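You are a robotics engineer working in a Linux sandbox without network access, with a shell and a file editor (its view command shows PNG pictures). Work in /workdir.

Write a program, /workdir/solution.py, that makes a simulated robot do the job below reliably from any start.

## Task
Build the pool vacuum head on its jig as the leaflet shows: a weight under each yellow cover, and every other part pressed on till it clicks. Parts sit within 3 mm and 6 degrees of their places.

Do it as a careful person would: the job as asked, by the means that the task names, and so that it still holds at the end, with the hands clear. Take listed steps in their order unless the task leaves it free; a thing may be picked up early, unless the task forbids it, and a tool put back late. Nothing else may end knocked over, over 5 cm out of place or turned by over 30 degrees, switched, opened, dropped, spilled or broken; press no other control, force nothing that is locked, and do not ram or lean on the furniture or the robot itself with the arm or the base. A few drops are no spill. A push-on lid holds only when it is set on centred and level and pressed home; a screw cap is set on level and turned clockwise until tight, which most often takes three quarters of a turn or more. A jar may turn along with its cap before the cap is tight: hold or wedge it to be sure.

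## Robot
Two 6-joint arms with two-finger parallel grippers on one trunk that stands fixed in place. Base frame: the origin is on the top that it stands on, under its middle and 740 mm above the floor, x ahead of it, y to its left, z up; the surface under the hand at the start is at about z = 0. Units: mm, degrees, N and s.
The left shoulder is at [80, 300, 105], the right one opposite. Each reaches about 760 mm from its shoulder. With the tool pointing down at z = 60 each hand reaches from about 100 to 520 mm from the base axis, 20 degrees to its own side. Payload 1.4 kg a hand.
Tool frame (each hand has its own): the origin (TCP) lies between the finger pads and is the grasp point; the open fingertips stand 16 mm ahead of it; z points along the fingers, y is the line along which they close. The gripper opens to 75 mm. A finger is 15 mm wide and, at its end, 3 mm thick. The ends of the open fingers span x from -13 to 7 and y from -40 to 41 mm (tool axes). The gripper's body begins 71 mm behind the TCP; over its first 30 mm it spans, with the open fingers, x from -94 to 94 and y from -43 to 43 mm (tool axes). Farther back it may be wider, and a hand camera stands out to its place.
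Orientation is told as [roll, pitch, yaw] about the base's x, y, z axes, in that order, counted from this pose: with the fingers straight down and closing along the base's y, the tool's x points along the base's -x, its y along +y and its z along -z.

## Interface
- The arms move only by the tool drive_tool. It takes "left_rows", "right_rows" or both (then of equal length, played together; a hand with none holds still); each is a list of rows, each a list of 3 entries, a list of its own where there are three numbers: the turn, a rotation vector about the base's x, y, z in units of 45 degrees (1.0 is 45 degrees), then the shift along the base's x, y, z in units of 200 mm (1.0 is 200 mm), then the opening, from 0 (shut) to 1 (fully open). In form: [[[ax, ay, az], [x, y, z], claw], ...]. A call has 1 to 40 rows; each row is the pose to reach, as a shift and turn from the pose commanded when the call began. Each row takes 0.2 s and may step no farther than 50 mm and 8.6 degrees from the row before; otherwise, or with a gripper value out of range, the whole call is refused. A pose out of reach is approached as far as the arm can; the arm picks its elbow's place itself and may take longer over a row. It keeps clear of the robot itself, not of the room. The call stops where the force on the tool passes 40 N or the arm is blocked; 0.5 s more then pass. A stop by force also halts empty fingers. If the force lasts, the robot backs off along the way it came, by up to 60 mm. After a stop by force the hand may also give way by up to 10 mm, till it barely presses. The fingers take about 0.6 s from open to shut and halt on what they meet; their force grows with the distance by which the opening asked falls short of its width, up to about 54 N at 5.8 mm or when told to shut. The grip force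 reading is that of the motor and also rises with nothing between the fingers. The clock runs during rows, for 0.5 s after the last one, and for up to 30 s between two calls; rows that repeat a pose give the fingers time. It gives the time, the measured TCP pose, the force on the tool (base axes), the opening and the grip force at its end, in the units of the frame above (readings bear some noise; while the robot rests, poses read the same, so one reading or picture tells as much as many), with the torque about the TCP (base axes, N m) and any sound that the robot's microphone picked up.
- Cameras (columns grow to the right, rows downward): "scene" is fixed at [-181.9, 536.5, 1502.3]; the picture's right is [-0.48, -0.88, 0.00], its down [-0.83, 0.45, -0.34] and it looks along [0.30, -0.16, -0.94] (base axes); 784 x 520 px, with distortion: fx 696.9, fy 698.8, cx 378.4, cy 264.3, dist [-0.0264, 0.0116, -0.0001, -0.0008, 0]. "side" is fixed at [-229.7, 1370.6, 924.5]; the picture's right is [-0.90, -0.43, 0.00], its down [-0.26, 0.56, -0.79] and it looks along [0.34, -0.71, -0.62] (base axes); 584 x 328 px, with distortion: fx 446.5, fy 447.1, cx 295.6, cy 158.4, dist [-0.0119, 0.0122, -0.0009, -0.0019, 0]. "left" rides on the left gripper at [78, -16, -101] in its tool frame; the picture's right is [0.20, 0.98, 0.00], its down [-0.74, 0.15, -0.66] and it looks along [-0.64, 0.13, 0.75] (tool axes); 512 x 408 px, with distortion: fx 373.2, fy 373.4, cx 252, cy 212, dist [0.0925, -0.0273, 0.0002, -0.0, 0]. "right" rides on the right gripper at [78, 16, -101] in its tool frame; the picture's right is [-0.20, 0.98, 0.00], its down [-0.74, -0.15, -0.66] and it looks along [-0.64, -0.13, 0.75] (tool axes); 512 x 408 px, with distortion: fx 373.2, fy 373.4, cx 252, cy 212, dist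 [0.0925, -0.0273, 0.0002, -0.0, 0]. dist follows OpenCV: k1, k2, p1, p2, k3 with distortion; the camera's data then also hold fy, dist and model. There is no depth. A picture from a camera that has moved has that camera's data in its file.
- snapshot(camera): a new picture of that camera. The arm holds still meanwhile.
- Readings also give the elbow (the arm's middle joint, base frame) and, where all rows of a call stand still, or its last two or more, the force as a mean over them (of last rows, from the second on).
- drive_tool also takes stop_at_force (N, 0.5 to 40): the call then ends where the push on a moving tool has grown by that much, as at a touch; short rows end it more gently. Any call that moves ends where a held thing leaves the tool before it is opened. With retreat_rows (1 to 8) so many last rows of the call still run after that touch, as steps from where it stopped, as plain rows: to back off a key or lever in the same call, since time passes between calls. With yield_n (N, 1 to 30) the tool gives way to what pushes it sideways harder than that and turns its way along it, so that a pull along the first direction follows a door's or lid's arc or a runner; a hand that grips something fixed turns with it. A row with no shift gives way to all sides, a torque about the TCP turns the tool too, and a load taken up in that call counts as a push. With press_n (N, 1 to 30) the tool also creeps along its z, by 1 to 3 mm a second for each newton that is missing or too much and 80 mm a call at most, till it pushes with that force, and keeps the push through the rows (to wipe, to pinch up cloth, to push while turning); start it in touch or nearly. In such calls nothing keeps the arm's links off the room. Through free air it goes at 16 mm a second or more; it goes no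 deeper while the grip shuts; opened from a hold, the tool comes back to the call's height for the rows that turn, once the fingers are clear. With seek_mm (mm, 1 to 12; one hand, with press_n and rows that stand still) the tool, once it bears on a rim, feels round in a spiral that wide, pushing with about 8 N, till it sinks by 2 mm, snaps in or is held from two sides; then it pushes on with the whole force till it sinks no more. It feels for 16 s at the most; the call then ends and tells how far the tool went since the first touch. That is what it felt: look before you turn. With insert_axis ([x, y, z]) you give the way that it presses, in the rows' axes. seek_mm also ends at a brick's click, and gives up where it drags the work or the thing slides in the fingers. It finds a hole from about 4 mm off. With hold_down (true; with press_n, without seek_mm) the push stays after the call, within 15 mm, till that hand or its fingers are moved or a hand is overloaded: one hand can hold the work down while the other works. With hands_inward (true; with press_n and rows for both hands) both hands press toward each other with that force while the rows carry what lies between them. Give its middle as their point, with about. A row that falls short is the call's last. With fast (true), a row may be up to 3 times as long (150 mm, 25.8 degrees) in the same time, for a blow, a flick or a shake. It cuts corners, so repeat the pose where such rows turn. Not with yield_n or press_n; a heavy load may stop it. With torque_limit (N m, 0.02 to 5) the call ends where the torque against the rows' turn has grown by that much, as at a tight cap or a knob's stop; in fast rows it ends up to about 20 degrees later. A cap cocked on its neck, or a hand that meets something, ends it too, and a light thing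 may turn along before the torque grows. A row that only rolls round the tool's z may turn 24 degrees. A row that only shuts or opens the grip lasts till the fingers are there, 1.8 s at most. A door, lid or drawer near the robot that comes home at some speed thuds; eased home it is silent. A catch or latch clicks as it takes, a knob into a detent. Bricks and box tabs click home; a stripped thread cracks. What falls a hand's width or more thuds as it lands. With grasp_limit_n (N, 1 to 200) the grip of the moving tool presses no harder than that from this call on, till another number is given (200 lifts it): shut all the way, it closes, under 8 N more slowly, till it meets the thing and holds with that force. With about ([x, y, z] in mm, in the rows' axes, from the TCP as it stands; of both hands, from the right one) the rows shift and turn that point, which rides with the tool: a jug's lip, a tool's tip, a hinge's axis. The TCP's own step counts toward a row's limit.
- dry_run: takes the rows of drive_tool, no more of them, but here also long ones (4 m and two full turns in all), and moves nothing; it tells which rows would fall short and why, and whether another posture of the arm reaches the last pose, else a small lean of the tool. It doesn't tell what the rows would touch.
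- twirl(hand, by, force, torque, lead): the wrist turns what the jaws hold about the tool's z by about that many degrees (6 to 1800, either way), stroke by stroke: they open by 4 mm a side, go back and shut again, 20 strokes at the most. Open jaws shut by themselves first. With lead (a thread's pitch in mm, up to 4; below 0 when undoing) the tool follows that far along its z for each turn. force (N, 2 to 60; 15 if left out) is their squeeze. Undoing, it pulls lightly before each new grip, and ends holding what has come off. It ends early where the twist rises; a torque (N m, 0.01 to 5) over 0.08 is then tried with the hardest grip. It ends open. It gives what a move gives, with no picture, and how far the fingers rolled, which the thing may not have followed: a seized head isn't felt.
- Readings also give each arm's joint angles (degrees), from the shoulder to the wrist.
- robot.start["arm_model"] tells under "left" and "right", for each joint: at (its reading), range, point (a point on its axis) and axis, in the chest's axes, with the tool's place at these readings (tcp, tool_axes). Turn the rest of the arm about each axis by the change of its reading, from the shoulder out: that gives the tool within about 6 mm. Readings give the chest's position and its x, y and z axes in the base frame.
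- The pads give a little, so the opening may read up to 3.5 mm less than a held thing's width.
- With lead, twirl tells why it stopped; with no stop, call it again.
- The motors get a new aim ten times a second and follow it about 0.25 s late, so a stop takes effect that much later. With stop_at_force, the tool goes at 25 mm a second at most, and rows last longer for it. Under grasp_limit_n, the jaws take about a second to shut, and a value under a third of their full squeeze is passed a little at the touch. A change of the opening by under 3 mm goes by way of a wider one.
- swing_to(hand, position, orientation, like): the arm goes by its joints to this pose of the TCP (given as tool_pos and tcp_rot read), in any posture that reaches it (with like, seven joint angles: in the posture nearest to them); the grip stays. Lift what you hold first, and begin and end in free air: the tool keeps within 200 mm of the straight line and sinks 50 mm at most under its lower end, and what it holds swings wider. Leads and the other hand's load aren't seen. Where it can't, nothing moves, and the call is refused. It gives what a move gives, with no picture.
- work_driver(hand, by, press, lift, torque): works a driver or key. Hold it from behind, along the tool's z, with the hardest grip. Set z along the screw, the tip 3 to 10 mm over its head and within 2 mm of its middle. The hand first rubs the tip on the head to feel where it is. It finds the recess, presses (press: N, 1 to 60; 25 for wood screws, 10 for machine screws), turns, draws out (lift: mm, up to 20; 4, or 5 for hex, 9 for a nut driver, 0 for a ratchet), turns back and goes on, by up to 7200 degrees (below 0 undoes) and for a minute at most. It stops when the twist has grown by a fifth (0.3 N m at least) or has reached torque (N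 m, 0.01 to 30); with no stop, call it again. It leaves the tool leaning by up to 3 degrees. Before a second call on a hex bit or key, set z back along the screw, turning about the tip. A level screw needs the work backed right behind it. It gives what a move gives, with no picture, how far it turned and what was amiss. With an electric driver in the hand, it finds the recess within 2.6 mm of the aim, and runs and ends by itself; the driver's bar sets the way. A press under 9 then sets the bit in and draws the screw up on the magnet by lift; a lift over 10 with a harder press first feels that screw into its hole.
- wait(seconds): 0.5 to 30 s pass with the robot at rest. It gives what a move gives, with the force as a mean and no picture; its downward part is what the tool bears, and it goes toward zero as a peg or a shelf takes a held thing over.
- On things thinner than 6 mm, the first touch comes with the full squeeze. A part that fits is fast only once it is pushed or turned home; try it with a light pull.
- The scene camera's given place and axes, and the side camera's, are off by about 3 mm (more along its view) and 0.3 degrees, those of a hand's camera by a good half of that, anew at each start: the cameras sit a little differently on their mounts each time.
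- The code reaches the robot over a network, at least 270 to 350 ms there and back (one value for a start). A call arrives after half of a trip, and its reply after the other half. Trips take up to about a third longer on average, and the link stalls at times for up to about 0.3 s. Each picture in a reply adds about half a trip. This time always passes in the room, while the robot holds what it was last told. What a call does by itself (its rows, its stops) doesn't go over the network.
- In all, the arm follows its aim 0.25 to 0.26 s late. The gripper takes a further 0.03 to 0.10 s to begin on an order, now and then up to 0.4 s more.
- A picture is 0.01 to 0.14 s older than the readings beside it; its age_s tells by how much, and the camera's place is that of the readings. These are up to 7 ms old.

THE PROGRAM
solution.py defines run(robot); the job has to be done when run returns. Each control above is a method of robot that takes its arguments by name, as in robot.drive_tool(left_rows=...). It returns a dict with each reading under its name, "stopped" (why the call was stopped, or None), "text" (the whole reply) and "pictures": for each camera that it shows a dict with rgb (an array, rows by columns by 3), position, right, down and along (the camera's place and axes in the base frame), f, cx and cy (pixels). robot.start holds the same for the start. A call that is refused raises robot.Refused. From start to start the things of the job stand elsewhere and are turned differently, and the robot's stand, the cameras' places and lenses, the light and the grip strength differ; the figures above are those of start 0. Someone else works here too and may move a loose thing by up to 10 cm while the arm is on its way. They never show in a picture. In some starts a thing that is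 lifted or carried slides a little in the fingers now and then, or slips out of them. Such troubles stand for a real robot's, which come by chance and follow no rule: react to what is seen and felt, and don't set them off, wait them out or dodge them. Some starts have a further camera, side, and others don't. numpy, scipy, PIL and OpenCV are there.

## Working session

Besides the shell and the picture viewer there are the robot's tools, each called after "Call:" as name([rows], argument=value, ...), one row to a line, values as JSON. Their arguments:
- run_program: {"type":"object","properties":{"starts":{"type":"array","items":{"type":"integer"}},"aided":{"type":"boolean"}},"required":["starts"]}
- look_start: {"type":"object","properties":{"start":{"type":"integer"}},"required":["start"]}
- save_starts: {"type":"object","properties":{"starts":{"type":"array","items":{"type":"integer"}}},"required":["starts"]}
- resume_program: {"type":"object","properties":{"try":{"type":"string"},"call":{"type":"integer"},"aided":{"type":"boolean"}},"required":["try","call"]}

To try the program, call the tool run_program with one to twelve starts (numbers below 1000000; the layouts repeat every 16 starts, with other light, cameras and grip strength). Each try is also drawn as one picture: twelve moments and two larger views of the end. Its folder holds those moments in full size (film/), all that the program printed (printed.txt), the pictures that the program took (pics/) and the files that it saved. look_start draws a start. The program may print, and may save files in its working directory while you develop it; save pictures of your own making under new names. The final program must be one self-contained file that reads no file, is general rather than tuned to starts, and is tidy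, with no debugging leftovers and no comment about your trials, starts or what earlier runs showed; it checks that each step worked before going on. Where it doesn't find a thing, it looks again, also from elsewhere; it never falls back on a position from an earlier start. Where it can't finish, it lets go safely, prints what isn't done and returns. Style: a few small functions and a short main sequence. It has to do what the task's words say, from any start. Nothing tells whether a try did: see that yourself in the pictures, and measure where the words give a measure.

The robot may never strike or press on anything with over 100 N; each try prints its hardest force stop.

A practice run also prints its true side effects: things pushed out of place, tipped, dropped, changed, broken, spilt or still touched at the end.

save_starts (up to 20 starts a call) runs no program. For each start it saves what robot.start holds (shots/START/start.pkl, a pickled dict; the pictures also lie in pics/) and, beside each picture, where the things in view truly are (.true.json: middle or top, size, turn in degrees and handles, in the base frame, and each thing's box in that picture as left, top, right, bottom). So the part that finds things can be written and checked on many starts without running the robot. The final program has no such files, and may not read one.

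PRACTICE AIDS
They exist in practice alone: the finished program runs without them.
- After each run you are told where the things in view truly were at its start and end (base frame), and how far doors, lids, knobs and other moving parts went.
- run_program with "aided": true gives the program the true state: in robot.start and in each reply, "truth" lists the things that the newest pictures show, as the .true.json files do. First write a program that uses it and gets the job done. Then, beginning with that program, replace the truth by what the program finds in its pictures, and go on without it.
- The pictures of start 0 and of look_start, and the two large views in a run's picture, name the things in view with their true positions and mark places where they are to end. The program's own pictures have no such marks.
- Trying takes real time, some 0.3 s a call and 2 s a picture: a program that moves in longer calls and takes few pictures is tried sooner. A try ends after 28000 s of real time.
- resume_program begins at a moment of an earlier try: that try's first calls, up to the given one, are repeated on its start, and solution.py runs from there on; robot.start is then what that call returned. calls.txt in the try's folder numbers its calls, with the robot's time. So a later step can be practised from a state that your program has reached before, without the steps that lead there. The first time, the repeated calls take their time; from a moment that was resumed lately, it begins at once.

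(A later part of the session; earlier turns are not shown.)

```bash
cd /workdir; cat src/p3.py src/p4.py
```

```text
# ---------------------------------------------------------------- cameras, and fitting a shape's edges to a picture

def white_balanced(rgb):
    logs = np.log(rgb[::4, ::4].reshape(-1, 3) + 10)
    casts = logs - logs.mean(1, keepdims=True)
    greys = casts[(np.ptp(casts, axis=1) < .25) & (logs.min(1) > np.log(90)) & (logs.max(1) < np.log(255))]
    return rgb / np.exp(np.median(np.r_[greys, np.zeros((500, 3), np.float32)], 0))


class Camera:
    """A picture with its lens and pose. Screens are known things in view; blind pixels show nothing of use."""

    def __init__(self, picture):
        self.rgb = white_balanced(picture['rgb'].astype(np.float32))
        self.smooth = cv2.GaussianBlur(self.rgb, (0, 0), .6)
        self.focal = np.array([picture['f'], picture.get('fy', picture['f'])])
        self.centre = np.array([picture['cx'], picture['cy']])
        self.dist = np.array(picture.get('dist', np.zeros(5)), float)
        self.pose = shift(*picture['position'])
        self.pose[:3, :3] = Rotation.from_matrix(np.c_[picture['right'], picture['down'], picture['along']]).as_matrix()
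        self.level = np.median(np.log(self.rgb + 10))
        self.screens, self.blind = [], np.zeros(self.rgb.shape[:2], np.uint8)

    @property
    def eye(self):
        return self.pose[:3, 3]

    def project(self, points):
        local = (points - self.eye) @ self.pose[:3, :3]
        x = np.clip(local[..., :2] / np.maximum(local[..., 2:], 1), -1.2, 1.2)
        r2, xy = (x ** 2).sum(-1, keepdims=True), x[..., :1] * x[..., 1:]
        k1, k2, p1, p2, k3 = self.dist
        x = x * (1 + r2 * (k1 + r2 * (k2 + r2 * k3))) + 2 * xy * [p1, p2] + (r2 + 2 * x ** 2) * [p2, p1]
        return x * self.focal + self.centre

    def colours(self, pixels, image=None):
        image = self.smooth if image is None else image
        return cv2.remap(image, pixels.astype(np.float32), None, cv2.INTER_LINEAR, borderMode=cv2.BORDER_REPLICATE)

    def shows(self, points):
        pixels = self.project(points).round().astype(int)
        inner = np.clip(pixels, 4, np.subtract(self.blind.shape[::-1], 5))
        return (pixels == inner).all(-1) & (self.blind[inner[..., 1], inner[..., 0]] == 0)

    def blind_to(self, points):
        cv2.fillConvexPoly(self.blind, cv2.convexHull(self.project(points).round().astype(np.int32)), 1)


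@dataclass
class Edges:
    """Visible edge points of a shape, with the colour step to expect across each."""
    points: np.ndarray
    along: np.ndarray
    steps: np.ndarray
    grey: np.ndarray


def visible_edges(camera, shape, X, others, bold):
    points, vectors = apply(X, shape.edges[:, 0]), shape.edges[:, 1:] @ X[:3, :3].T
    rays = unit(points - camera.eye)
    slope, facing_a, facing_b = (vectors * rays[:, None]).sum(2).T
    sharp = (vectors[:, 1] * vectors[:, 2]).sum(1) < .85
    keep = np.flatnonzero((sharp | (facing_a * facing_b < 0)) & (abs(slope) < .95) & camera.shows(points))
    rays, distance = rays[keep], norm(points[keep] - camera.eye, axis=1)
    aside = unit(np.cross(rays, vectors[keep, 0])) * 1.2 / camera.focal[0]
    traced = trace([(shape, X), *others, *camera.screens], camera.eye, unit(np.r_[rays + aside, rays - aside]))
    depth, colour, paint, which = [a.reshape(2, len(keep), *a.shape[1:]) for a in traced]
    colour *= np.where(depth > distance + 2.5, .8, 1)[..., None]
    step = colour[0] - colour[1]
    grey = np.isin(paint, (WHITE, STEEL, METAL, TABLE)).all(0)
    step = np.where((grey & (paint[0] != paint[1]))[:, None], np.copysign(30, step[:, :1]), step)
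    slack = np.where(sharp[keep], 3, 12) + distance * .012
    good = (depth.min(0) > distance - slack) & ((abs(depth - distance) < slack) & (which == 0)).any(0) & (norm(step, axis=1) > 15)
    if bold:
        good &= (paint != BLUE).any(0)
    return Edges(shape.edges[keep[good], 0], shape.edges[keep[good], 1], unit(step[good]), grey[good])


def seek_edges(camera, edges, X, reach):
    """Looks across each edge point for its step; gives the normals, the offsets found and their weights."""
    points = apply(X, edges.points)
    pixels = camera.project(points)
    normals = unit(camera.project(points + .1 * unit(np.cross(points - camera.eye, edges.along @ X[:3, :3].T))) - pixels)
    offsets = np.arange(-reach - 2, reach + 3)
    across = pixels[:, None] + offsets[:, None] * normals[:, None]
    profile = sum(camera.colours(across + side * normals[:, None, ::-1] * [1, -1]) for side in (-1.5, 0, 1.5)) / 3
    profile = (profile * edges.steps[:, None]).sum(2)
    rise = profile[:, 2:] - profile[:, :-2]
    rise = np.where(edges.grey[:, None], np.maximum(rise, -.7 * rise), rise)
    before, at, after, offsets = rise[:, :-2], rise[:, 1:-1], rise[:, 2:], offsets[2:-2]
    merit = np.where((at >= before) & (at > after) & (at > 3), np.sqrt(abs(at)) * np.exp(-.8 * (offsets / reach) ** 2), 0)
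    best = np.arange(len(points)), merit.argmax(1)
    before, at, after, found = before[best], at[best], after[best], merit[best] > 0
    fine = np.where(found, .5 * (before - after) / np.minimum(before - 2 * at + after, -1e-6), 0)
    return normals, offsets[best[1]] + fine, np.clip(at / 25, 0, 1) * found


def fit(camera, shape, X, prior, others=(), reaches=(8, 5, 3, 2), anchor=None):
    """Refines the pose X, held to the anchor by the prior; also gives the share of edges that agree."""
    anchor = X if anchor is None else anchor
    for reach in reaches:
        edges = visible_edges(camera, shape, X, others, bold=reach > 4)
        if len(edges.points) < 12:
            return X, 0
        for _ in range(3):
            normals, offsets, weights = seek_edges(camera, edges, X, reach)
            found = camera.project(apply(X, edges.points)) + offsets[:, None] * normals
            for _ in range(3):
                points = apply(X, edges.points)
                error = ((found - camera.project(points)) * normals).sum(1)
                local = (points - camera.eye) @ camera.pose[:3, :3]
                pull = np.c_[normals, -(normals * local[:, :2]).sum(1) / local[:, 2]] * camera.focal[0] / local[:, 2:]
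                pull = pull @ camera.pose[:3, :3].T @ X[:3, :3]
                slopes = np.c_[pull, np.radians(np.cross(edges.points, pull))]
                weighted = slopes.T * .3 * weights / (1 + (4 * error / reach) ** 2)
                X = X @ nudge(np.linalg.solve(weighted @ slopes + prior, weighted @ error - prior @ twist(inv(anchor) @ X)))
    _, offsets, weights = seek_edges(camera, edges, X, 2)
    return X, np.mean(weights * (abs(offsets) < 1.2))


# ---------------------------------------------------------------- finding parts in a picture

GRAIN = 1.6  # mm to a pixel of the patches that are compared


def tints(rgb):
    """Log brightness, warmth, and how yellow and how otherwise coloured each pixel is."""
    red, green, blue = np.moveaxis(np.log(rgb + 10), -1, 0)
    warmth = red - blue
    yellow = np.clip((np.minimum(warmth, warmth - 2.2 * (red - green)) - .45) / .3, 0, 1)
    return (red + green + blue) / 3, warmth, yellow, np.clip((abs(warmth + .04) - .22) / .14, 0, 1) * (1 - yellow)


def contours(rgb):
    """Four channels that tell the direction of edges, with and without their sign, whatever the light."""
    light, warmth, yellow, coloured = tints(rgb)
    light, warmth = [cv2.Sobel(a, -1, 1, 0) / 8 + 1j * cv2.Sobel(a, -1, 0, 1) / 8 for a in (light, warmth / 2)]
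    signed = .7 * light / np.hypot(abs(light), .06) * (1 - cv2.dilate(yellow + coloured, np.ones((3, 3))))
    plain = (light ** 2 + warmth ** 2) / (abs(light) ** 2 + abs(warmth) ** 2 + .04 ** 2)
    return np.array([signed.real, signed.imag, plain.real, plain.imag], np.float32)


def sight_lines(azimuth, elevation, distance, reach):
    """A square of vectors from the eye, across the line of sight."""
    steps = np.arange(-int(reach / GRAIN), int(reach / GRAIN) + 1) * GRAIN
    axes = (turn(z=azimuth) @ turn(y=elevation))[:3, :3].T
    return axes[0] * distance - steps[:, None] * axes[1] - steps[:, None, None] * axes[2]


def tone(rgb, level):
    """How much brighter than the bench each grey pixel is; yellow counts as bright."""
    light, _, yellow, coloured = tints(rgb)
    return np.clip(light - level, -1, .5) * (1 - yellow - coloured) + yellow


def picture_of(shape, X, eye, lines):
    """How a shape would look along these lines, with its contact shadow: the layers that likeness compares."""
    _, colour, _, which = trace([(shape, X)], eye, unit(lines.reshape(-1, 3)))
    inside = (which == 0).reshape(lines.shape[:2]).astype(np.float32)
    rgb = colour.reshape(lines.shape) * (1 - .45 * cv2.GaussianBlur(inside, (0, 0), 3) * (1 - inside))[..., None]
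    rgb = cv2.GaussianBlur(rgb.astype(np.float32), (0, 0), .7)
    lines, tones, around = contours(rgb), tone(rgb, tints(PAINT[TABLE])[0]), cv2.dilate(inside, np.ones((5, 5)))
    return np.array([*lines, (lines ** 2).sum(0), around, tones, tones ** 2, cv2.dilate(around, np.ones((7, 7))),
                     inside / (inside.sum() + 1)], np.float32)


@lru_cache(maxsize=60)
def templates(kind, elevation, distance):
    lines = sight_lines(0, elevation, distance, kind.shape.radius * distance / (distance - kind.shape.radius / 2) + 7)
    eye = -lines[len(lines) // 2, len(lines) // 2]
    poses = [(index, turn(z=yaw) @ rest) for index, (rest, yaws) in enumerate(kind.rests) for yaw in yaws]
    return poses, np.array([picture_of(kind.shape, X, eye, lines) for _, X in poses])


def bearing(camera, point):
    """Azimuth, elevation and distance of the line of sight to a point."""
    line = point - camera.eye
    return np.degrees(np.arctan2(line[1], line[0])), np.degrees(np.arcsin(-unit(line)[2])), norm(line)


def likeness(camera, kind, lines, pictures):
    """How well each picture of a kind matches the camera's at each place along these lines; 1 is perfect."""
    distance = norm(lines, axis=2).min()
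    blur = .4 * GRAIN * camera.focal[0] / distance
    rgb = camera.colours(camera.project(camera.eye + lines), cv2.GaussianBlur(camera.rgb, (0, 0), blur) if blur > .5 else camera.rgb)
    clear = trace(camera.screens, camera.eye, unit(lines.reshape(-1, 3)))[0].reshape(rgb.shape[:2]) > distance + 30
    seen = cv2.erode((clear & camera.shows(camera.eye + lines)).astype(np.float32), np.ones((3, 3)))
    light, _, yellow, coloured = tints(rgb)
    bench = light[(seen > 0) & (yellow + coloured < .1)]
    level = np.median(np.r_[bench, np.full(max(1, light.size // 2 - len(bench)), camera.level)])
    found, tones = contours(cv2.GaussianBlur(rgb, (0, 0), .5)) * seen, tone(rgb, level) * seen
    wrong = cv2.erode(1 - yellow if kind is COVER else yellow + coloured, np.ones((4, 4))) * seen
    layers = np.array([*found, seen, (found ** 2).sum(0), tones, seen, tones ** 2, wrong], np.float32)
    size, places = [fft.next_fast_len(len(lines), True)] * 2, len(lines) - pictures.shape[-1] + 1
    products = fft.rfft2(layers, size) * fft.rfft2(pictures, size).conj()
    sums = fft.irfft2(np.array([products[:, :4].sum(1), *products[:, 4:].swapaxes(0, 1)]), size)[..., :places, :places]
    shared, expected, present, shared_tone, expected_tone, present_tone, miscoloured = sums
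    least, least_tone = .7 * pictures[:, [4, 7]].sum((2, 3)).T[..., None, None]
    expected = np.maximum(expected, least)
    outline = shared / np.sqrt(expected * np.maximum(present, expected))
    return .6 * outline + .8 * shared_tone / (np.maximum(expected_tone, least_tone) + present_tone) - .8 * miscoloured


def search(camera, kind, point, reach, ground):
    """(likeness, pose) of the best place near a point for each way the kind can lie, best first."""
    azimuth, elevation, distance = bearing(camera, point)
    poses, pictures = templates(kind, 8 * round(elevation / 8), min(1.3 ** round(np.log(distance) / np.log(1.3)), 1000))
    margin = pictures.shape[-1] // 2
    lines = sight_lines(azimuth, elevation, distance, reach + margin * GRAIN)
    found = []
    for (rest, X), scores in zip(poses, likeness(camera, kind, lines, pictures)):
        row, column = np.unravel_index(scores.argmax(), scores.shape)
        line, spot, X = lines[row + margin, column + margin], point, turn(z=azimuth) @ X
        corners = apply(X, kind.shape.points)
        foot = corners[corners[:, 2] < corners[:, 2].min() + 3].mean(0)
        for _ in range(2):
            spot = camera.eye + line * (ground.at(spot + foot) + kind.height(X) - camera.eye[2]) / min(line[2], -1)
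        found.append((scores.max() - .05 * bool(rest), shift(*spot) @ X))
    return sorted(found, key=lambda item: -item[0])


def top_view(camera, plate, z, step=4):
    """Points of the bench on a level grid, their colours and which of them are seen."""
    x, y = np.meshgrid(np.arange(-30, plate[0, 3] + 375, step), np.arange(-230, plate[1, 3] + 570, step), indexing='ij')
    points = np.dstack([x, y, np.full(x.shape, z)])
    return points, camera.colours(camera.project(points)), camera.shows(points)


def spots(camera, plate):
    """(point, kinds) of whatever stands out from the bench as yellow, bright or dark."""
    points, rgb, seen = top_view(camera, plate, 15)
    light, _, yellow, coloured = tints(rgb)
    grey = ((1 - yellow - coloured) * seen).astype(np.float32)
    usual = np.median(np.r_[light[grey > .9], camera.level])
    level = usual + cv2.GaussianBlur((light - usual).clip(-.3, .3) * grey, (0, 0), 14) / (cv2.GaussianBlur(grey, (0, 0), 14) + .05)
    contrast = (light - level) * grey
    for evidence, size, least, kinds in ((yellow * seen, 3, .3, [COVER]), (contrast, 1.5, .07, [WHEEL, CUFF]),
                                         (-contrast, 2, .09, [WEIGHT]), (-contrast, 2.5, .2, [HANDLE])):
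        evidence = cv2.GaussianBlur(np.maximum(evidence, 0).astype(np.float32), (0, 0), size)
        peaks = (evidence >= cv2.dilate(evidence, np.ones((11, 11)))) & (evidence > least)
        yield from ((point, kinds) for point in points[peaks])


def detect(camera, plate, ground, kinds):
    """Everything in the picture that could be a part of these kinds."""
    for point, likely in spots(camera, plate):
        for kind in likely:
            if kind in kinds:
                score, X = search(camera, kind, point, .8 * kind.shape.radius + 6, ground)[0]
                yield Part(kind, X, score)


def overlap(camera, a, b):
    """Whether either part covers the other's middle in the picture."""
    return any(cv2.pointPolygonTest(cv2.convexHull(camera.project(apply(one.pose, one.kind.shape.points)).astype(np.float32)),
                                    camera.project(other.pose[:3, 3]).tolist(), False) >= 0 for one, other in ((a, b), (b, a)))


def find_plate(camera, guess, reach):
    """Places the plate by its blue outline, within a reach of a guess, and then by its edges."""
    steps = np.arange(-reach - 210, reach + 210, 3) + 1.5
    grid = np.stack(np.meshgrid(steps, steps, [0], indexing='ij'), -1)[:, :, 0]
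    inner = grid[reach // 3:-reach // 3, reach // 3:-reach // 3]
    outline = ((abs(inner) < [90, 180, 1]).all(2) & (norm(inner[:, :, None, :2] - np.array([*WINDOWS, RING]), axis=3).min(2) > 12))
    best = []
    for yaw in range(-15, 16, 2):
        points = apply(guess @ turn(z=yaw), grid)
        blue = ((tints(camera.colours(camera.project(points)))[1] < -.4) - .5) * camera.shows(points)
        scores = cv2.matchTemplate(blue.astype(np.float32), outline.astype(np.float32) - .5, cv2.TM_CCORR)
        offset = np.multiply(np.unravel_index(scores.argmax(), scores.shape), 3) - reach
        best.append((scores.max(), guess @ turn(z=yaw) @ shift(*offset)))
    return max(best, key=lambda item: item[0])[1]


def find_flat(camera, shape, guess):
    """Places something that lies on the table near a guess."""
    fits = [fit(camera, shape, guess @ shift(x, y), belief(20, 20, .1, .1, .1, 4), reaches=(10, 6, 4, 3, 2))
            for x, y in product((0, -18, 18), repeat=2)]
    return max(fits, key=lambda found: found[1] - apart(found[0], guess) / 500)[0]
```

```bash
cd /workdir; cat src/p5.py src/p6.py
```

```text
# ---------------------------------------------------------------- the arm

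BASE = shift(60, 300, 105)
LIMITS = np.array([[-148, -88, 15, -88, 2, -118], [173, 118, 175, 88, 178, 118]])
FLANGE = shift(-44, 0, -166.3) @ DOWN
MOUNT = nudge([77.7, -16.2, -100.8, -34.3, -27.97, 74.69])
MASSES = (1.47, [0, 0, 132]), (.98, [125, 0, 51]), (.47, [5, 0, -44]), (.4, [5, 0, -5]), (.7, [-7, 0, -75])
GIVE = .05, .06, .6, .6  # degrees that joints two to five bend under 1 N m


class Setback(Exception):
    """A step that did not work, and may be tried again."""


def links(q):
    """Frames of the upper arm, forearm, wrist, knuckle, hand and tool at these joint angles."""
    q = np.moveaxis(q, -1, 0)
    upper = BASE @ turn(z=-q[0]) @ shift(x=20) @ turn(y=q[1])
    fore = upper @ shift(z=264) @ turn(y=q[2] - 90)
    wrist = fore @ shift(245, 0, 60) @ turn(y=q[3] - 90)
    knuckle = wrist @ shift(z=-74) @ turn(x=q[4] - 90)
    hand = knuckle @ turn(z=q[5])
    return upper, fore, wrist, knuckle, hand, hand @ FLANGE


def forward(q):
    return links(q)[-1]


def inverse(T):
    """Joint angles for a tool pose. Out of reach, the arm comes out stretched toward it."""
    hand = inv(BASE) @ T @ inv(FLANGE)
    x, y, z = np.moveaxis(hand[..., :3, 3], -1, 0)
    azimuth = np.arctan2(y, x)
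    R = turn(z=-np.degrees(azimuth)) @ hand
    pitch = np.arctan2(R[..., 0, 2], R[..., 2, 2])
    out, up = np.hypot(x, y) - 20 + 74 * np.sin(pitch), z + 74 * np.cos(pitch)
    upper, fore = 264, np.hypot(245, 60)
    bend = np.arccos(np.clip((out ** 2 + up ** 2 - upper ** 2 - fore ** 2) / (2 * upper * fore), -1, .9984))
    shoulder = np.arctan2(out, up) - np.arctan2(fore * np.sin(bend), upper + fore * np.cos(bend))
    elbow = bend + np.arctan2(60, 245)
    return np.degrees(np.stack([-azimuth, shoulder, elbow, pitch - shoulder - elbow + np.pi,
                                np.arccos(np.clip(R[..., 1, 2], -1, 1)), np.arctan2(R[..., 1, 0], R[..., 1, 1])], -1))


def leeway(q):
    return np.minimum(q - LIMITS[0], LIMITS[1] - q).min(-1)


def within_limits(q):
    return np.clip(q, LIMITS[0] + 2, LIMITS[1] - 2)


def sag(q):
    """How far the joints bend under the arm's weight, unseen by the motors."""
    frames, bends = links(q), np.zeros(q.shape)
    for joint, give in enumerate(GIVE):
        frame = frames[joint]
        moment = sum(mass * ((link @ [*at, 1])[..., :3] - frame[..., :3, 3]) for link, (mass, at) in zip(frames[joint:], MASSES[joint:]))
        bends[..., joint + 1] = give * 9.81e-3 * np.cross(moment, frame[..., :3, 0 if joint == 3 else 1])[..., 2]
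    return bends


def between(postures, step):
    """Postures along straight joint moves, no more than a step apart."""
    return np.concatenate([np.linspace(a, b, int(abs(b - a).max() / step) + 2)[1:] for a, b in zip(postures, postures[1:])])


class Calibration:
    """Errors of the arm's stand (6), of its joints (5) and of the hand camera's mount (6)."""
    USUAL = np.array([0, 0, 0, 0, .7, 0, 0, 0, -2.4, 0, 0, 0, 0, 0, 0, 0, 0])
    SPREAD = np.array([10, 10, 2, .5, .5, 2, .5, .5, 1.5, 2, 2, 1.3, 1.3, 1.3, .15, .15, .15])

    def __init__(self, errors=USUAL):
        self.stand = BASE @ nudge(errors[:6]) @ inv(BASE)
        self.offsets = np.r_[0, errors[6:11]]
        self.mount = nudge(errors[11:]) @ MOUNT

    def tool(self, q):
        return self.stand @ forward(q + self.offsets + sag(q))

    def joints(self, T):
        q = inverse(inv(self.stand) @ T)
        return q - self.offsets - sag(q)

    @classmethod
    def solve(cls, sights):
        """From pairs of joint readings and the camera's true pose."""
        joints, cameras = map(np.array, zip(*sights))

        def misfit(errors):
            trial = cls(errors)
            misses = twist(inv(trial.tool(joints)) @ cameras @ inv(trial.mount)) / [.5, .5, .5, .18, .18, .18]
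            return np.r_[misses.ravel(), (errors - cls.USUAL) / cls.SPREAD]
        return cls(least_squares(misfit, cls.USUAL, loss='soft_l1').x)


FINGER = np.array([box(x, y, (z,)) for x, y, z in (((-1.8, 5.5), (0, 3.3), 16), ((-16.7, 7.2), (0, 4.2), 0),
                                                  ((-37.8, 8.1), (1.3, 10.4), -24), ((-62.7, 6.5), (3, 23.3), -50))])
FINGER_DOTS = np.concatenate([np.linspace(a, b, 3, endpoint=False) for a, b in zip(FINGER, FINGER[1:])])
FINGER_DOTS = np.concatenate([FINGER_DOTS, (FINGER_DOTS[:, :2] + FINGER_DOTS[:, 2:]) / 2], 1).reshape(-1, 3)
HAND_DOTS = np.r_[list(product(range(-95, 1, 19), range(-45, 46, 18), (-58, -100))),
                  lathe((30, -130), (30, -165), (30, -195), facets=8) - [44, 0, 0],
                  apply(MOUNT, box(26, 26, (-25, 1))), [[20, -8, -90], [40, -12, -90]]]
LINK_DOTS = np.linspace([0, 0, 140], [0, 0, 264], 3), np.linspace([40, 0, 60], [245, 0, 60], 5), np.array([[0, 0, -40], [0, 0, -74]])
ROBOT = Shape((BLACK, lathe((60, 0), (60, 60), (40, 150))), (BLACK, lathe((35, 0), (35, 700))), (BLACK, box((-20, 480), (-400, -245), (0, 450))),
              (BLACK, box(78, 202, (0, 8)) + [60, -300, 0]), (BLACK, box(78, 202, (0, 8)) + [60, 300, 0]),
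              (BLACK, lathe((48, 0), (52, 140)) + [60, 300, 0]))


@lru_cache(maxsize=None)
def fingers(gap):
    return Shape(*[(BLACK, (np.r_[a, b] + [0, gap / 2, 0]) * [1, side, 1]) for side in (1, -1) for a, b in zip(FINGER, FINGER[1:])])


class Arm:
    """The left arm. Its reading and command are poses as the motors know them; tool is the true pose."""

    def __init__(self, robot):
        self.robot, self.calibration = robot, Calibration()
        self.note(robot.start)
        self.command, self.lead = self.reading, np.zeros(3)
        self.opening, self.held, self.held_width, self.clicked = 75, None, 0, False

    def note(self, reply):
        roll, pitch, yaw = reply['left_tcp_rot']
        self.reading = shift(*reply['left_tool_pos']) @ turn(z=yaw) @ turn(y=pitch) @ turn(x=roll) @ DOWN
        self.gap = reply['left_finger_gap']

    @property
    def joints(self):
        return inverse(self.reading)

    @property
    def tool(self):
        return self.calibration.tool(self.joints)

    def steps_to(self, poses):
        return np.c_[twist(poses @ inv(self.command))[:, 3:], (poses - self.command)[:, :3, 3]]

    def play(self, poses):
        """One call of the drive. A stop, a row that falls short or a lost part is a setback."""
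        rows = [[(step[:3] / 45).tolist(), (step[3:] / 200).tolist(), self.opening / 75] for step in self.steps_to(np.array(poses))]
        try:
            reply = self.robot.drive_tool(left_rows=rows)
        except self.robot.Refused as why:
            raise Setback(why) from why
        self.note(reply)
        for sound in re.findall('snap|pop', str(reply.get('heard'))):
            self.clicked = sound == 'snap'
        short = any('out of reach' in key for key in reply)
        self.command = self.reading if reply['stopped'] or short else poses[-1]
        trouble = reply['stopped'] or (short and apart(self.reading, poses[-1]) > 10 and 'the arm falls short')
        if self.held and self.gap < self.held_width - 6:
            self.held, trouble = None, f'the {self.held.kind.name} slipped out'
        if trouble:
            raise Setback(trouble)

    def follow(self, postures):
        """Joint moves from posture to posture."""
        self.lead = np.zeros(3)
        path = forward(between([inverse(self.command), *postures], .25))
        while len(path):
            steps = self.steps_to(path)
            moves = np.diff(steps, axis=0, prepend=0)
            rows = np.cumsum(np.maximum(norm(moves[:, :3], axis=1) / 7.5, norm(moves[:, 3:], axis=1) / 42).clip(.025))
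            count = np.argmax(np.r_[(rows > 39) | (norm(steps[:, :3], axis=1) > 160), True])
            marks = np.linspace(0, rows[count - 1], int(rows[count - 1]) + 2)[1:-1]
            self.play(path[[*np.searchsorted(rows, marks), count - 1]])
            path = path[count:]

    def move(self, T, stride=12):
        """Straight to a true pose; gives what the readings show to be missing."""
        aim = forward(within_limits(self.calibration.joints(T)))
        step = self.steps_to(shift(*self.lead) @ aim[None])[0]
        count = int(max(norm(step[:3]) / 5, norm(step[3:]) / stride)) + 1
        self.play([shift(*step[3:] * k / count) @ self.command @ turn(*self.command[:3, :3].T @ step[:3] * k / count)
                   for k in range(1, count + 1)])
        return (aim - self.reading)[:3, 3]

    def settle(self, T, tolerance=.7):
        """Moves to a pose, and lets the command lead by as much as the soft joints trail."""
        for _ in range(5):
            miss = self.move(T)
            if norm(miss * [1, 1, .6]) < tolerance:
                break
            self.lead = np.clip(self.lead + .7 * miss, -5, 5)
        return miss

    def set_jaws(self, opening):
        self.opening = float(min(opening, 75))
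        self.play([self.command])

    def look(self):
        """The hand camera's picture, once the hand has come to rest."""
        for _ in range(3):
            camera = Camera(self.robot.snapshot(camera='left')['pictures']['left'])
            before, self.reading = self.reading, camera.pose @ inv(MOUNT)
            if apart(before, self.reading) < 1.5 and angle(before, self.reading) < .5:
                break
        camera.pose = self.tool @ self.calibration.mount
        camera.screens = [(fingers(round(self.gap)), self.tool)]
        camera.blind[360:] = 1
        return camera

    def look_from(self, name):
        """A fixed camera's picture, blind to the robot."""
        camera = Camera(self.robot.snapshot(camera=name)['pictures'][name])
        for _, body, _ in ROBOT.solids:
            camera.blind_to(np.concatenate(body.points + box(8, 8, (0,))[:, None]))
        frames = links(self.joints)
        for frame, dots in zip(frames, (np.r_[LINK_DOTS[0], [[0, 0, 0]]], *LINK_DOTS[1:])):
            camera.blind_to(apply(frame, np.concatenate(dots + box(84, 84, 84)[:, None])))
        camera.blind_to(apply(frames[-1], np.r_[HAND_DOTS, fingers(75).points]))
        return camera

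    def clearance(self, q, opening, relief, margin):
        """How far the arm and its load pass over a relief that is widened by a margin."""
        frames, tool = links(q), self.calibration.tool(q)
        finger = FINGER_DOTS + np.multiply.outer(opening, [[0, .5, 0]])
        hand = apply(tool, HAND_DOTS)
        groups = [(apply(tool, np.concatenate([finger, finger * [1, -1, 1]], -2)), 2, .5), (hand, 12, 3),
                  *[(apply(frame, dots), 40, 38) for frame, dots in zip(frames, LINK_DOTS)]]
        if self.held and margin:
            groups.append((apply(tool @ self.held.pose, self.held.kind.shape.points), 2, 0))
        heights = [(dots[..., 2] - relief.at(dots, radius + margin)).min(-1) - below for dots, radius, below in groups]
        beside = apply(inv(frames[0]), hand)
        beside[..., 2] -= np.clip(beside[..., 2], 0, 264)
        return np.min([*heights, norm(beside, axis=-1).min(-1) - 45], 0)


# ---------------------------------------------------------------- what is known of the bench

class Bench:
    """The plate and the parts; also where a part was looked for in vain, and tool poses that failed."""

    def __init__(self, camera, plate):
        self.plate = plate
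        *boards, self.leaflet = [(shape, find_flat(camera, shape, plate @ shift(*usual, -PLATE_TOP))) for shape, usual in BESIDE_JIG]
        self.fixtures = [(PLATE, plate), (JIG, plate), *boards]
        self.ground = Relief(self.fixtures)
        self.room = Relief([self.leaflet, (WALL, plate), (ROBOT, ORIGIN)], self.ground)
        self.loose, self.seated, self.ghosts, self.shunned, self.picture = [], [], [], [], camera

    def things(self, without=None):
        return [(part.kind.shape, part.pose) for part in self.loose + self.seated if part is not without]

    def relief(self, without=None):
        return Relief(self.things(without), self.room)

    def around(self, X, without=None):
        """The plate, first, and whatever else may show beside something at X."""
        return self.fixtures + [(shape, Y) for shape, Y in self.things(without) if apart(X, Y) < 220]

    def parts(self, kind):
        return [part for part in self.loose if part.kind is kind]

    def vacant(self):
        """(kind, seat on the plate) of what is still to be fitted, in the leaflet's order."""
        return [(kind, shift(*seat)) for kind in KINDS for seat in kind.seats
                if not any(part.kind is kind and apart(part.pose, self.plate @ shift(*seat)) < 1 for part in self.seated)]

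    def missing(self, kind):
        return len(kind.seats) - sum(part.kind is kind for part in self.loose + self.seated)

    def on_plate(self, part):
        return (abs(apply(inv(self.plate) @ part.pose, part.kind.shape.points)[:, :2]) < [88, 178]).all(1).any()

    def forget_moved(self, camera):
        """Drops the loose parts at whose place the scene camera's picture differs from its last one,
        and the weights in whose pocket it shows the blue plate."""
        before, self.picture = self.picture, camera
        for part in self.loose[:]:
            points = apply(part.pose, np.r_[part.kind.shape.points, part.kind.shape.points / 2])
            seen = camera.shows(points) & before.shows(points)
            old, new = (np.log(one.colours(one.project(points[None])) + 10)[0] - one.level for one in (before, camera))
            if abs(new - old)[seen].sum() / 3 > .06 * max(seen.sum(), len(seen) / 2):
                self.loose.remove(part)
        for part in self.seated[:]:
            top = apply(part.pose, box(30, 10, (7,)))
            if part.kind is WEIGHT and (tints(camera.colours(camera.project(top[None])))[1] < -.5)[0, camera.shows(top)].sum() > 2:
                self.seated.remove(part)

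    def take_stock(self, camera):
        """Adds the likeliest finds in a picture for the parts that are missing."""
        camera.blind_to(apply(self.leaflet[1], np.r_[LEAFLET.points, box((0, 180), 424, (0,))]))
        camera.blind_to(box((-300, -55), (-300, 1000), (0,)))
        for part in sorted(detect(camera, self.plate, self.ground, list(filter(self.missing, KINDS))), key=lambda part: -part.likeness):
            if (part.likeness > part.kind.least and self.missing(part.kind)
                    and not any(ghost.kind is part.kind and apart(ghost.pose, part.pose) < 15 for ghost in self.ghosts)
                    and not any(overlap(camera, part, other) for other in self.loose + self.seated)):
                self.loose.append(part)

    def free_spots(self, kind, without=None, count=3):
        """Bare places on the table that have room for a part, within easy reach and well apart."""
        places = (BASE @ turn(z=np.arange(-55, 95, 3))[:, None] @ shift(np.arange(230, 440, 15), 0, -BASE[2, 3])).reshape(-1, 4, 4)
        relief, spots = self.relief(without), []
        room = sum(relief.at(places[:, :3, 3], int(kind.shape.radius) + extra) < 1 for extra in (8, 24, 44))
        merit = room - abs(apart(places, BASE) - 370) / 400
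        for index in np.argsort(-merit):
            if room[index] and all(apart(places[index], spot) > 70 for spot in spots):
                spots.append(shift(*places[index, :3, 3]))
        return spots[:count]

    def resting_poses(self, kind, without=None):
        """Poses in which a part could be put down on the table."""
        poses = [spot @ shift(z=kind.height(rest)) @ turn(z=yaw) @ rest for spot in self.free_spots(kind, without)
                 for rest, yaws in kind.rests[:kind.steady] for yaw in yaws]
        return np.reshape(poses, (-1, 4, 4))


# ---------------------------------------------------------------- planning

HOVER = 45     # the hand comes straight down from this height to wherever it takes or leaves a part
REGRASP = 14   # what it costs to put a part down and take it anew
TUCKED = inverse(shift(360, 300, 220) @ turn(y=-35) @ DOWN)[1:]
LOOKOUTS = np.r_[-140, inverse(shift(460, 300, 220) @ turn(y=-35) @ DOWN)[1:]], np.r_[45, TUCKED]


def effort(arm, bench, relief, tools, widths, tolerance=0):
    """What it costs to come down to each tool pose with a part of that width; infinite where that cannot be."""
    costs, widths = np.full(tools.shape[:-2], np.inf), np.broadcast_to(widths, tools.shape[:-2])
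    able = (tools[..., 2, 2] < -.4) & (abs(tools[..., 2, 1]) < .45) & (widths < 72)
    if able.any():
        q = arm.calibration.joints(tools[able])
        fine = (leeway(q) > 3) & (apart(forward(raised(q, HOVER)), shift(z=HOVER) @ forward(q)) < 13)
        able[able.copy()], q = fine, q[fine]
    if able.any():
        T = tools[able]
        tight = [arm.clearance(q, np.minimum(widths[able] + slack, 75), relief, margin) < -tolerance for slack, margin in ((8, 0), (14, 2), (20, 8))]
        costs[able] = (np.where(tight[0], np.inf, 5 * tight[1] + 1.5 * tight[2]) + abs(q[:, 5]) / 100
                       + 6 * np.exp(-leeway(q) / 10) + 4 * np.exp(-leeway(raised(q, HOVER)) / 4)
                       + 4 * np.arccos(-T[:, 2, 2].clip(-1, 1)) + 10 * abs(T[:, 2, 1])
                       + sum(8 * np.exp(-(apart(T, bad) / 20) ** 2 - (angle(T, bad) / 15) ** 2) for bad in bench.shunned))
    return costs


def grip_costs(arm, bench, relief, kind, X, spare=0, coarse=False):
    """The cost and the tool's pose of each grip on a part at X."""
    twins = kind.twins[::3 if coarse and len(kind.twins) > 4 else 1]
    tools = X @ twins[:, None] @ np.array([grip.pose for grip in kind.grips])
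    costs = effort(arm, bench, relief, tools, [grip.width + spare for grip in kind.grips])
    costs[(tools @ [0, 0, 16, 1])[..., 2] + HOVER - 10 < apply(X, kind.shape.points)[:, 2].max()] = np.inf
    best = costs.argmin(0), np.arange(len(kind.grips))
    return costs[best] + [grip.cost / 2 for grip in kind.grips], tools[best]


@dataclass
class Move:
    cost: float
    part: Part
    grip: Grip
    tool: np.ndarray
    skew: float       # between the jaws and the part, about the vertical
    onward: np.ndarray
    stops: np.ndarray

    @property
    def stop(self):
        """Where the part is put down on the way, or None."""
        return None if self.stops is None else self.stops[self.part.kind.grips.index(self.grip)]


def best_pick(arm, bench, part, onward, stops=None):
    """The best way to take a part, given for each grip what it costs from there on and where it stops."""
    moves, relief = [], bench.relief(part)
    for skew in (0,) if stops is None else (0, -13, 13, -26, 26):
        X = shift(*part.pose[:3, 3]) @ turn(z=skew) @ shift(*-part.pose[:3, 3]) @ part.pose
        costs, tools = grip_costs(arm, bench, relief, part.kind, X, abs(skew) / 2)
        g = (costs + onward).argmin()
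        moves.append(Move(costs[g] + onward[g] + abs(skew) / 3, part, part.kind.grips[g], tools[g], skew, onward, stops))
    return min(moves, key=lambda move: move.cost)


def plan(arm, bench, parts, seat, aside=False):
    """The best first move on the way of one of the parts to a seat; aside, it is one to the table."""
    kind, only = parts[0].kind, parts[0] if len(parts) == 1 else None
    relief = bench.relief(only)
    direct = grip_costs(arm, bench, bench.room if aside else relief, kind, seat)[0]
    direct[[not grip.suits_seat for grip in kind.grips]] = np.inf
    moves = [best_pick(arm, bench, part, direct + (np.inf if aside else 0)) for part in parts]
    if min(move.cost for move in moves) > REGRASP + 4 and len(poses := bench.resting_poses(kind, None if aside else only)):
        resting, onward = np.array([grip_costs(arm, bench, relief, kind, X, coarse=True)[0] for X in poses]), direct
        for _ in range(3):
            via = resting + REGRASP + (resting + onward).min(1, keepdims=True)
            onward = np.minimum(direct, via.min(0))
        moves += [best_pick(arm, bench, part, via.min(0), poses[via.argmin(0)]) for part in parts]
    return min(moves, key=lambda move: move.cost)


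def next_move(arm, bench, kind, seat):
    """Clears the plate first, and clears away what keeps the hand from the parts or from their seat."""
    def aside(part):
        return plan(arm, bench, [part], bench.plate @ shift(*part.kind.seats[-1]), aside=True)

    def aloofness(other):
        corners = apply(other.pose, other.kind.shape.points)
        places = np.array([seat, *[part.pose for part in parts]])[:, None, :2, 3]
        return norm(corners[:, :2] - places, axis=2).min() - corners[:, 2].max()

    parts = bench.parts(kind)
    if not parts:
        raise Setback(f'no {kind.name} found')
    for part in filter(bench.on_plate, bench.loose):
        if (move := plan(arm, bench, [part], seat) if part.kind is kind else aside(part)).cost < np.inf:
            return move
    if (move := plan(arm, bench, parts, seat)).cost < np.inf:
        return move
    for other in sorted((part for part in bench.loose if part.kind is not kind and aloofness(part) < 40), key=aloofness):
        if (move := aside(other)).cost < np.inf:
            return move
    raise Setback(f'no way to take a {kind.name} to its seat')


def raised(q, height):
    """The posture with the hand that much higher, as nearly as the joints allow."""
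    return within_limits(inverse(shift(z=height) @ forward(q))) if height else q


def travel(arm, bench, goal):
    """Goes to a posture by the shortest way that passes well clear of everything."""
    start, relief, best = arm.joints, bench.relief(), (np.inf, None, None)
    opening = arm.gap if arm.held else max(arm.gap, arm.opening)
    ends = [[raised(q, height) for height in (0, 45, 100, 170)] for q in (start, goal)]
    ways = [[start, a, *via, b, goal] for a, b in product(*ends) for via in ([], [np.r_[a[0], TUCKED], np.r_[b[0], TUCKED]])]
    for way in sorted(ways, key=lambda way: len(between(way, 1.5))):
        q = between(way, 1.5)
        if len(q) > best[0]:
            break
        near, wide = (arm.clearance(q, opening, relief, margin) for margin in (2, 22))
        cost = len(q) + 15 * np.clip(1 - wide / 22, 0, 1).sum() + 300 * (near < 0).sum()
        if cost < best[0]:
            best = cost, way, near
    _, way, near = best
    if near.min() < min(-3, near[0] - 3):
        raise Setback('no free way')
    arm.follow(way[1:])


def viewpoint(arm, bench, target, distance):
    """A posture from which the hand camera looks down on a point from afar."""
    azimuth = np.degrees(np.arctan2(*(target - BASE[:3, 3])[1::-1]))
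    pitch, roll, spin = np.array(list(product(range(-60, 31, 10), range(-40, 41, 10), range(-110, 111, 20)))).T
    turns = turn(z=azimuth) @ turn(y=pitch) @ turn(x=roll) @ turn(z=spin) @ DOWN
    cameras = turns @ MOUNT
    q = arm.calibration.joints(shift(*(target - distance * cameras[:, :3, 2] - cameras[:, :3, 3]).T) @ turns)
    able = (leeway(q) > 5) & (arm.clearance(q, 75, bench.relief(), 22) > 30)
    if not able.any():
        raise Setback('no place to look from')
    return q[np.where(able, abs(cameras[:, 2, 2] + .87), np.inf).argmin()]
```

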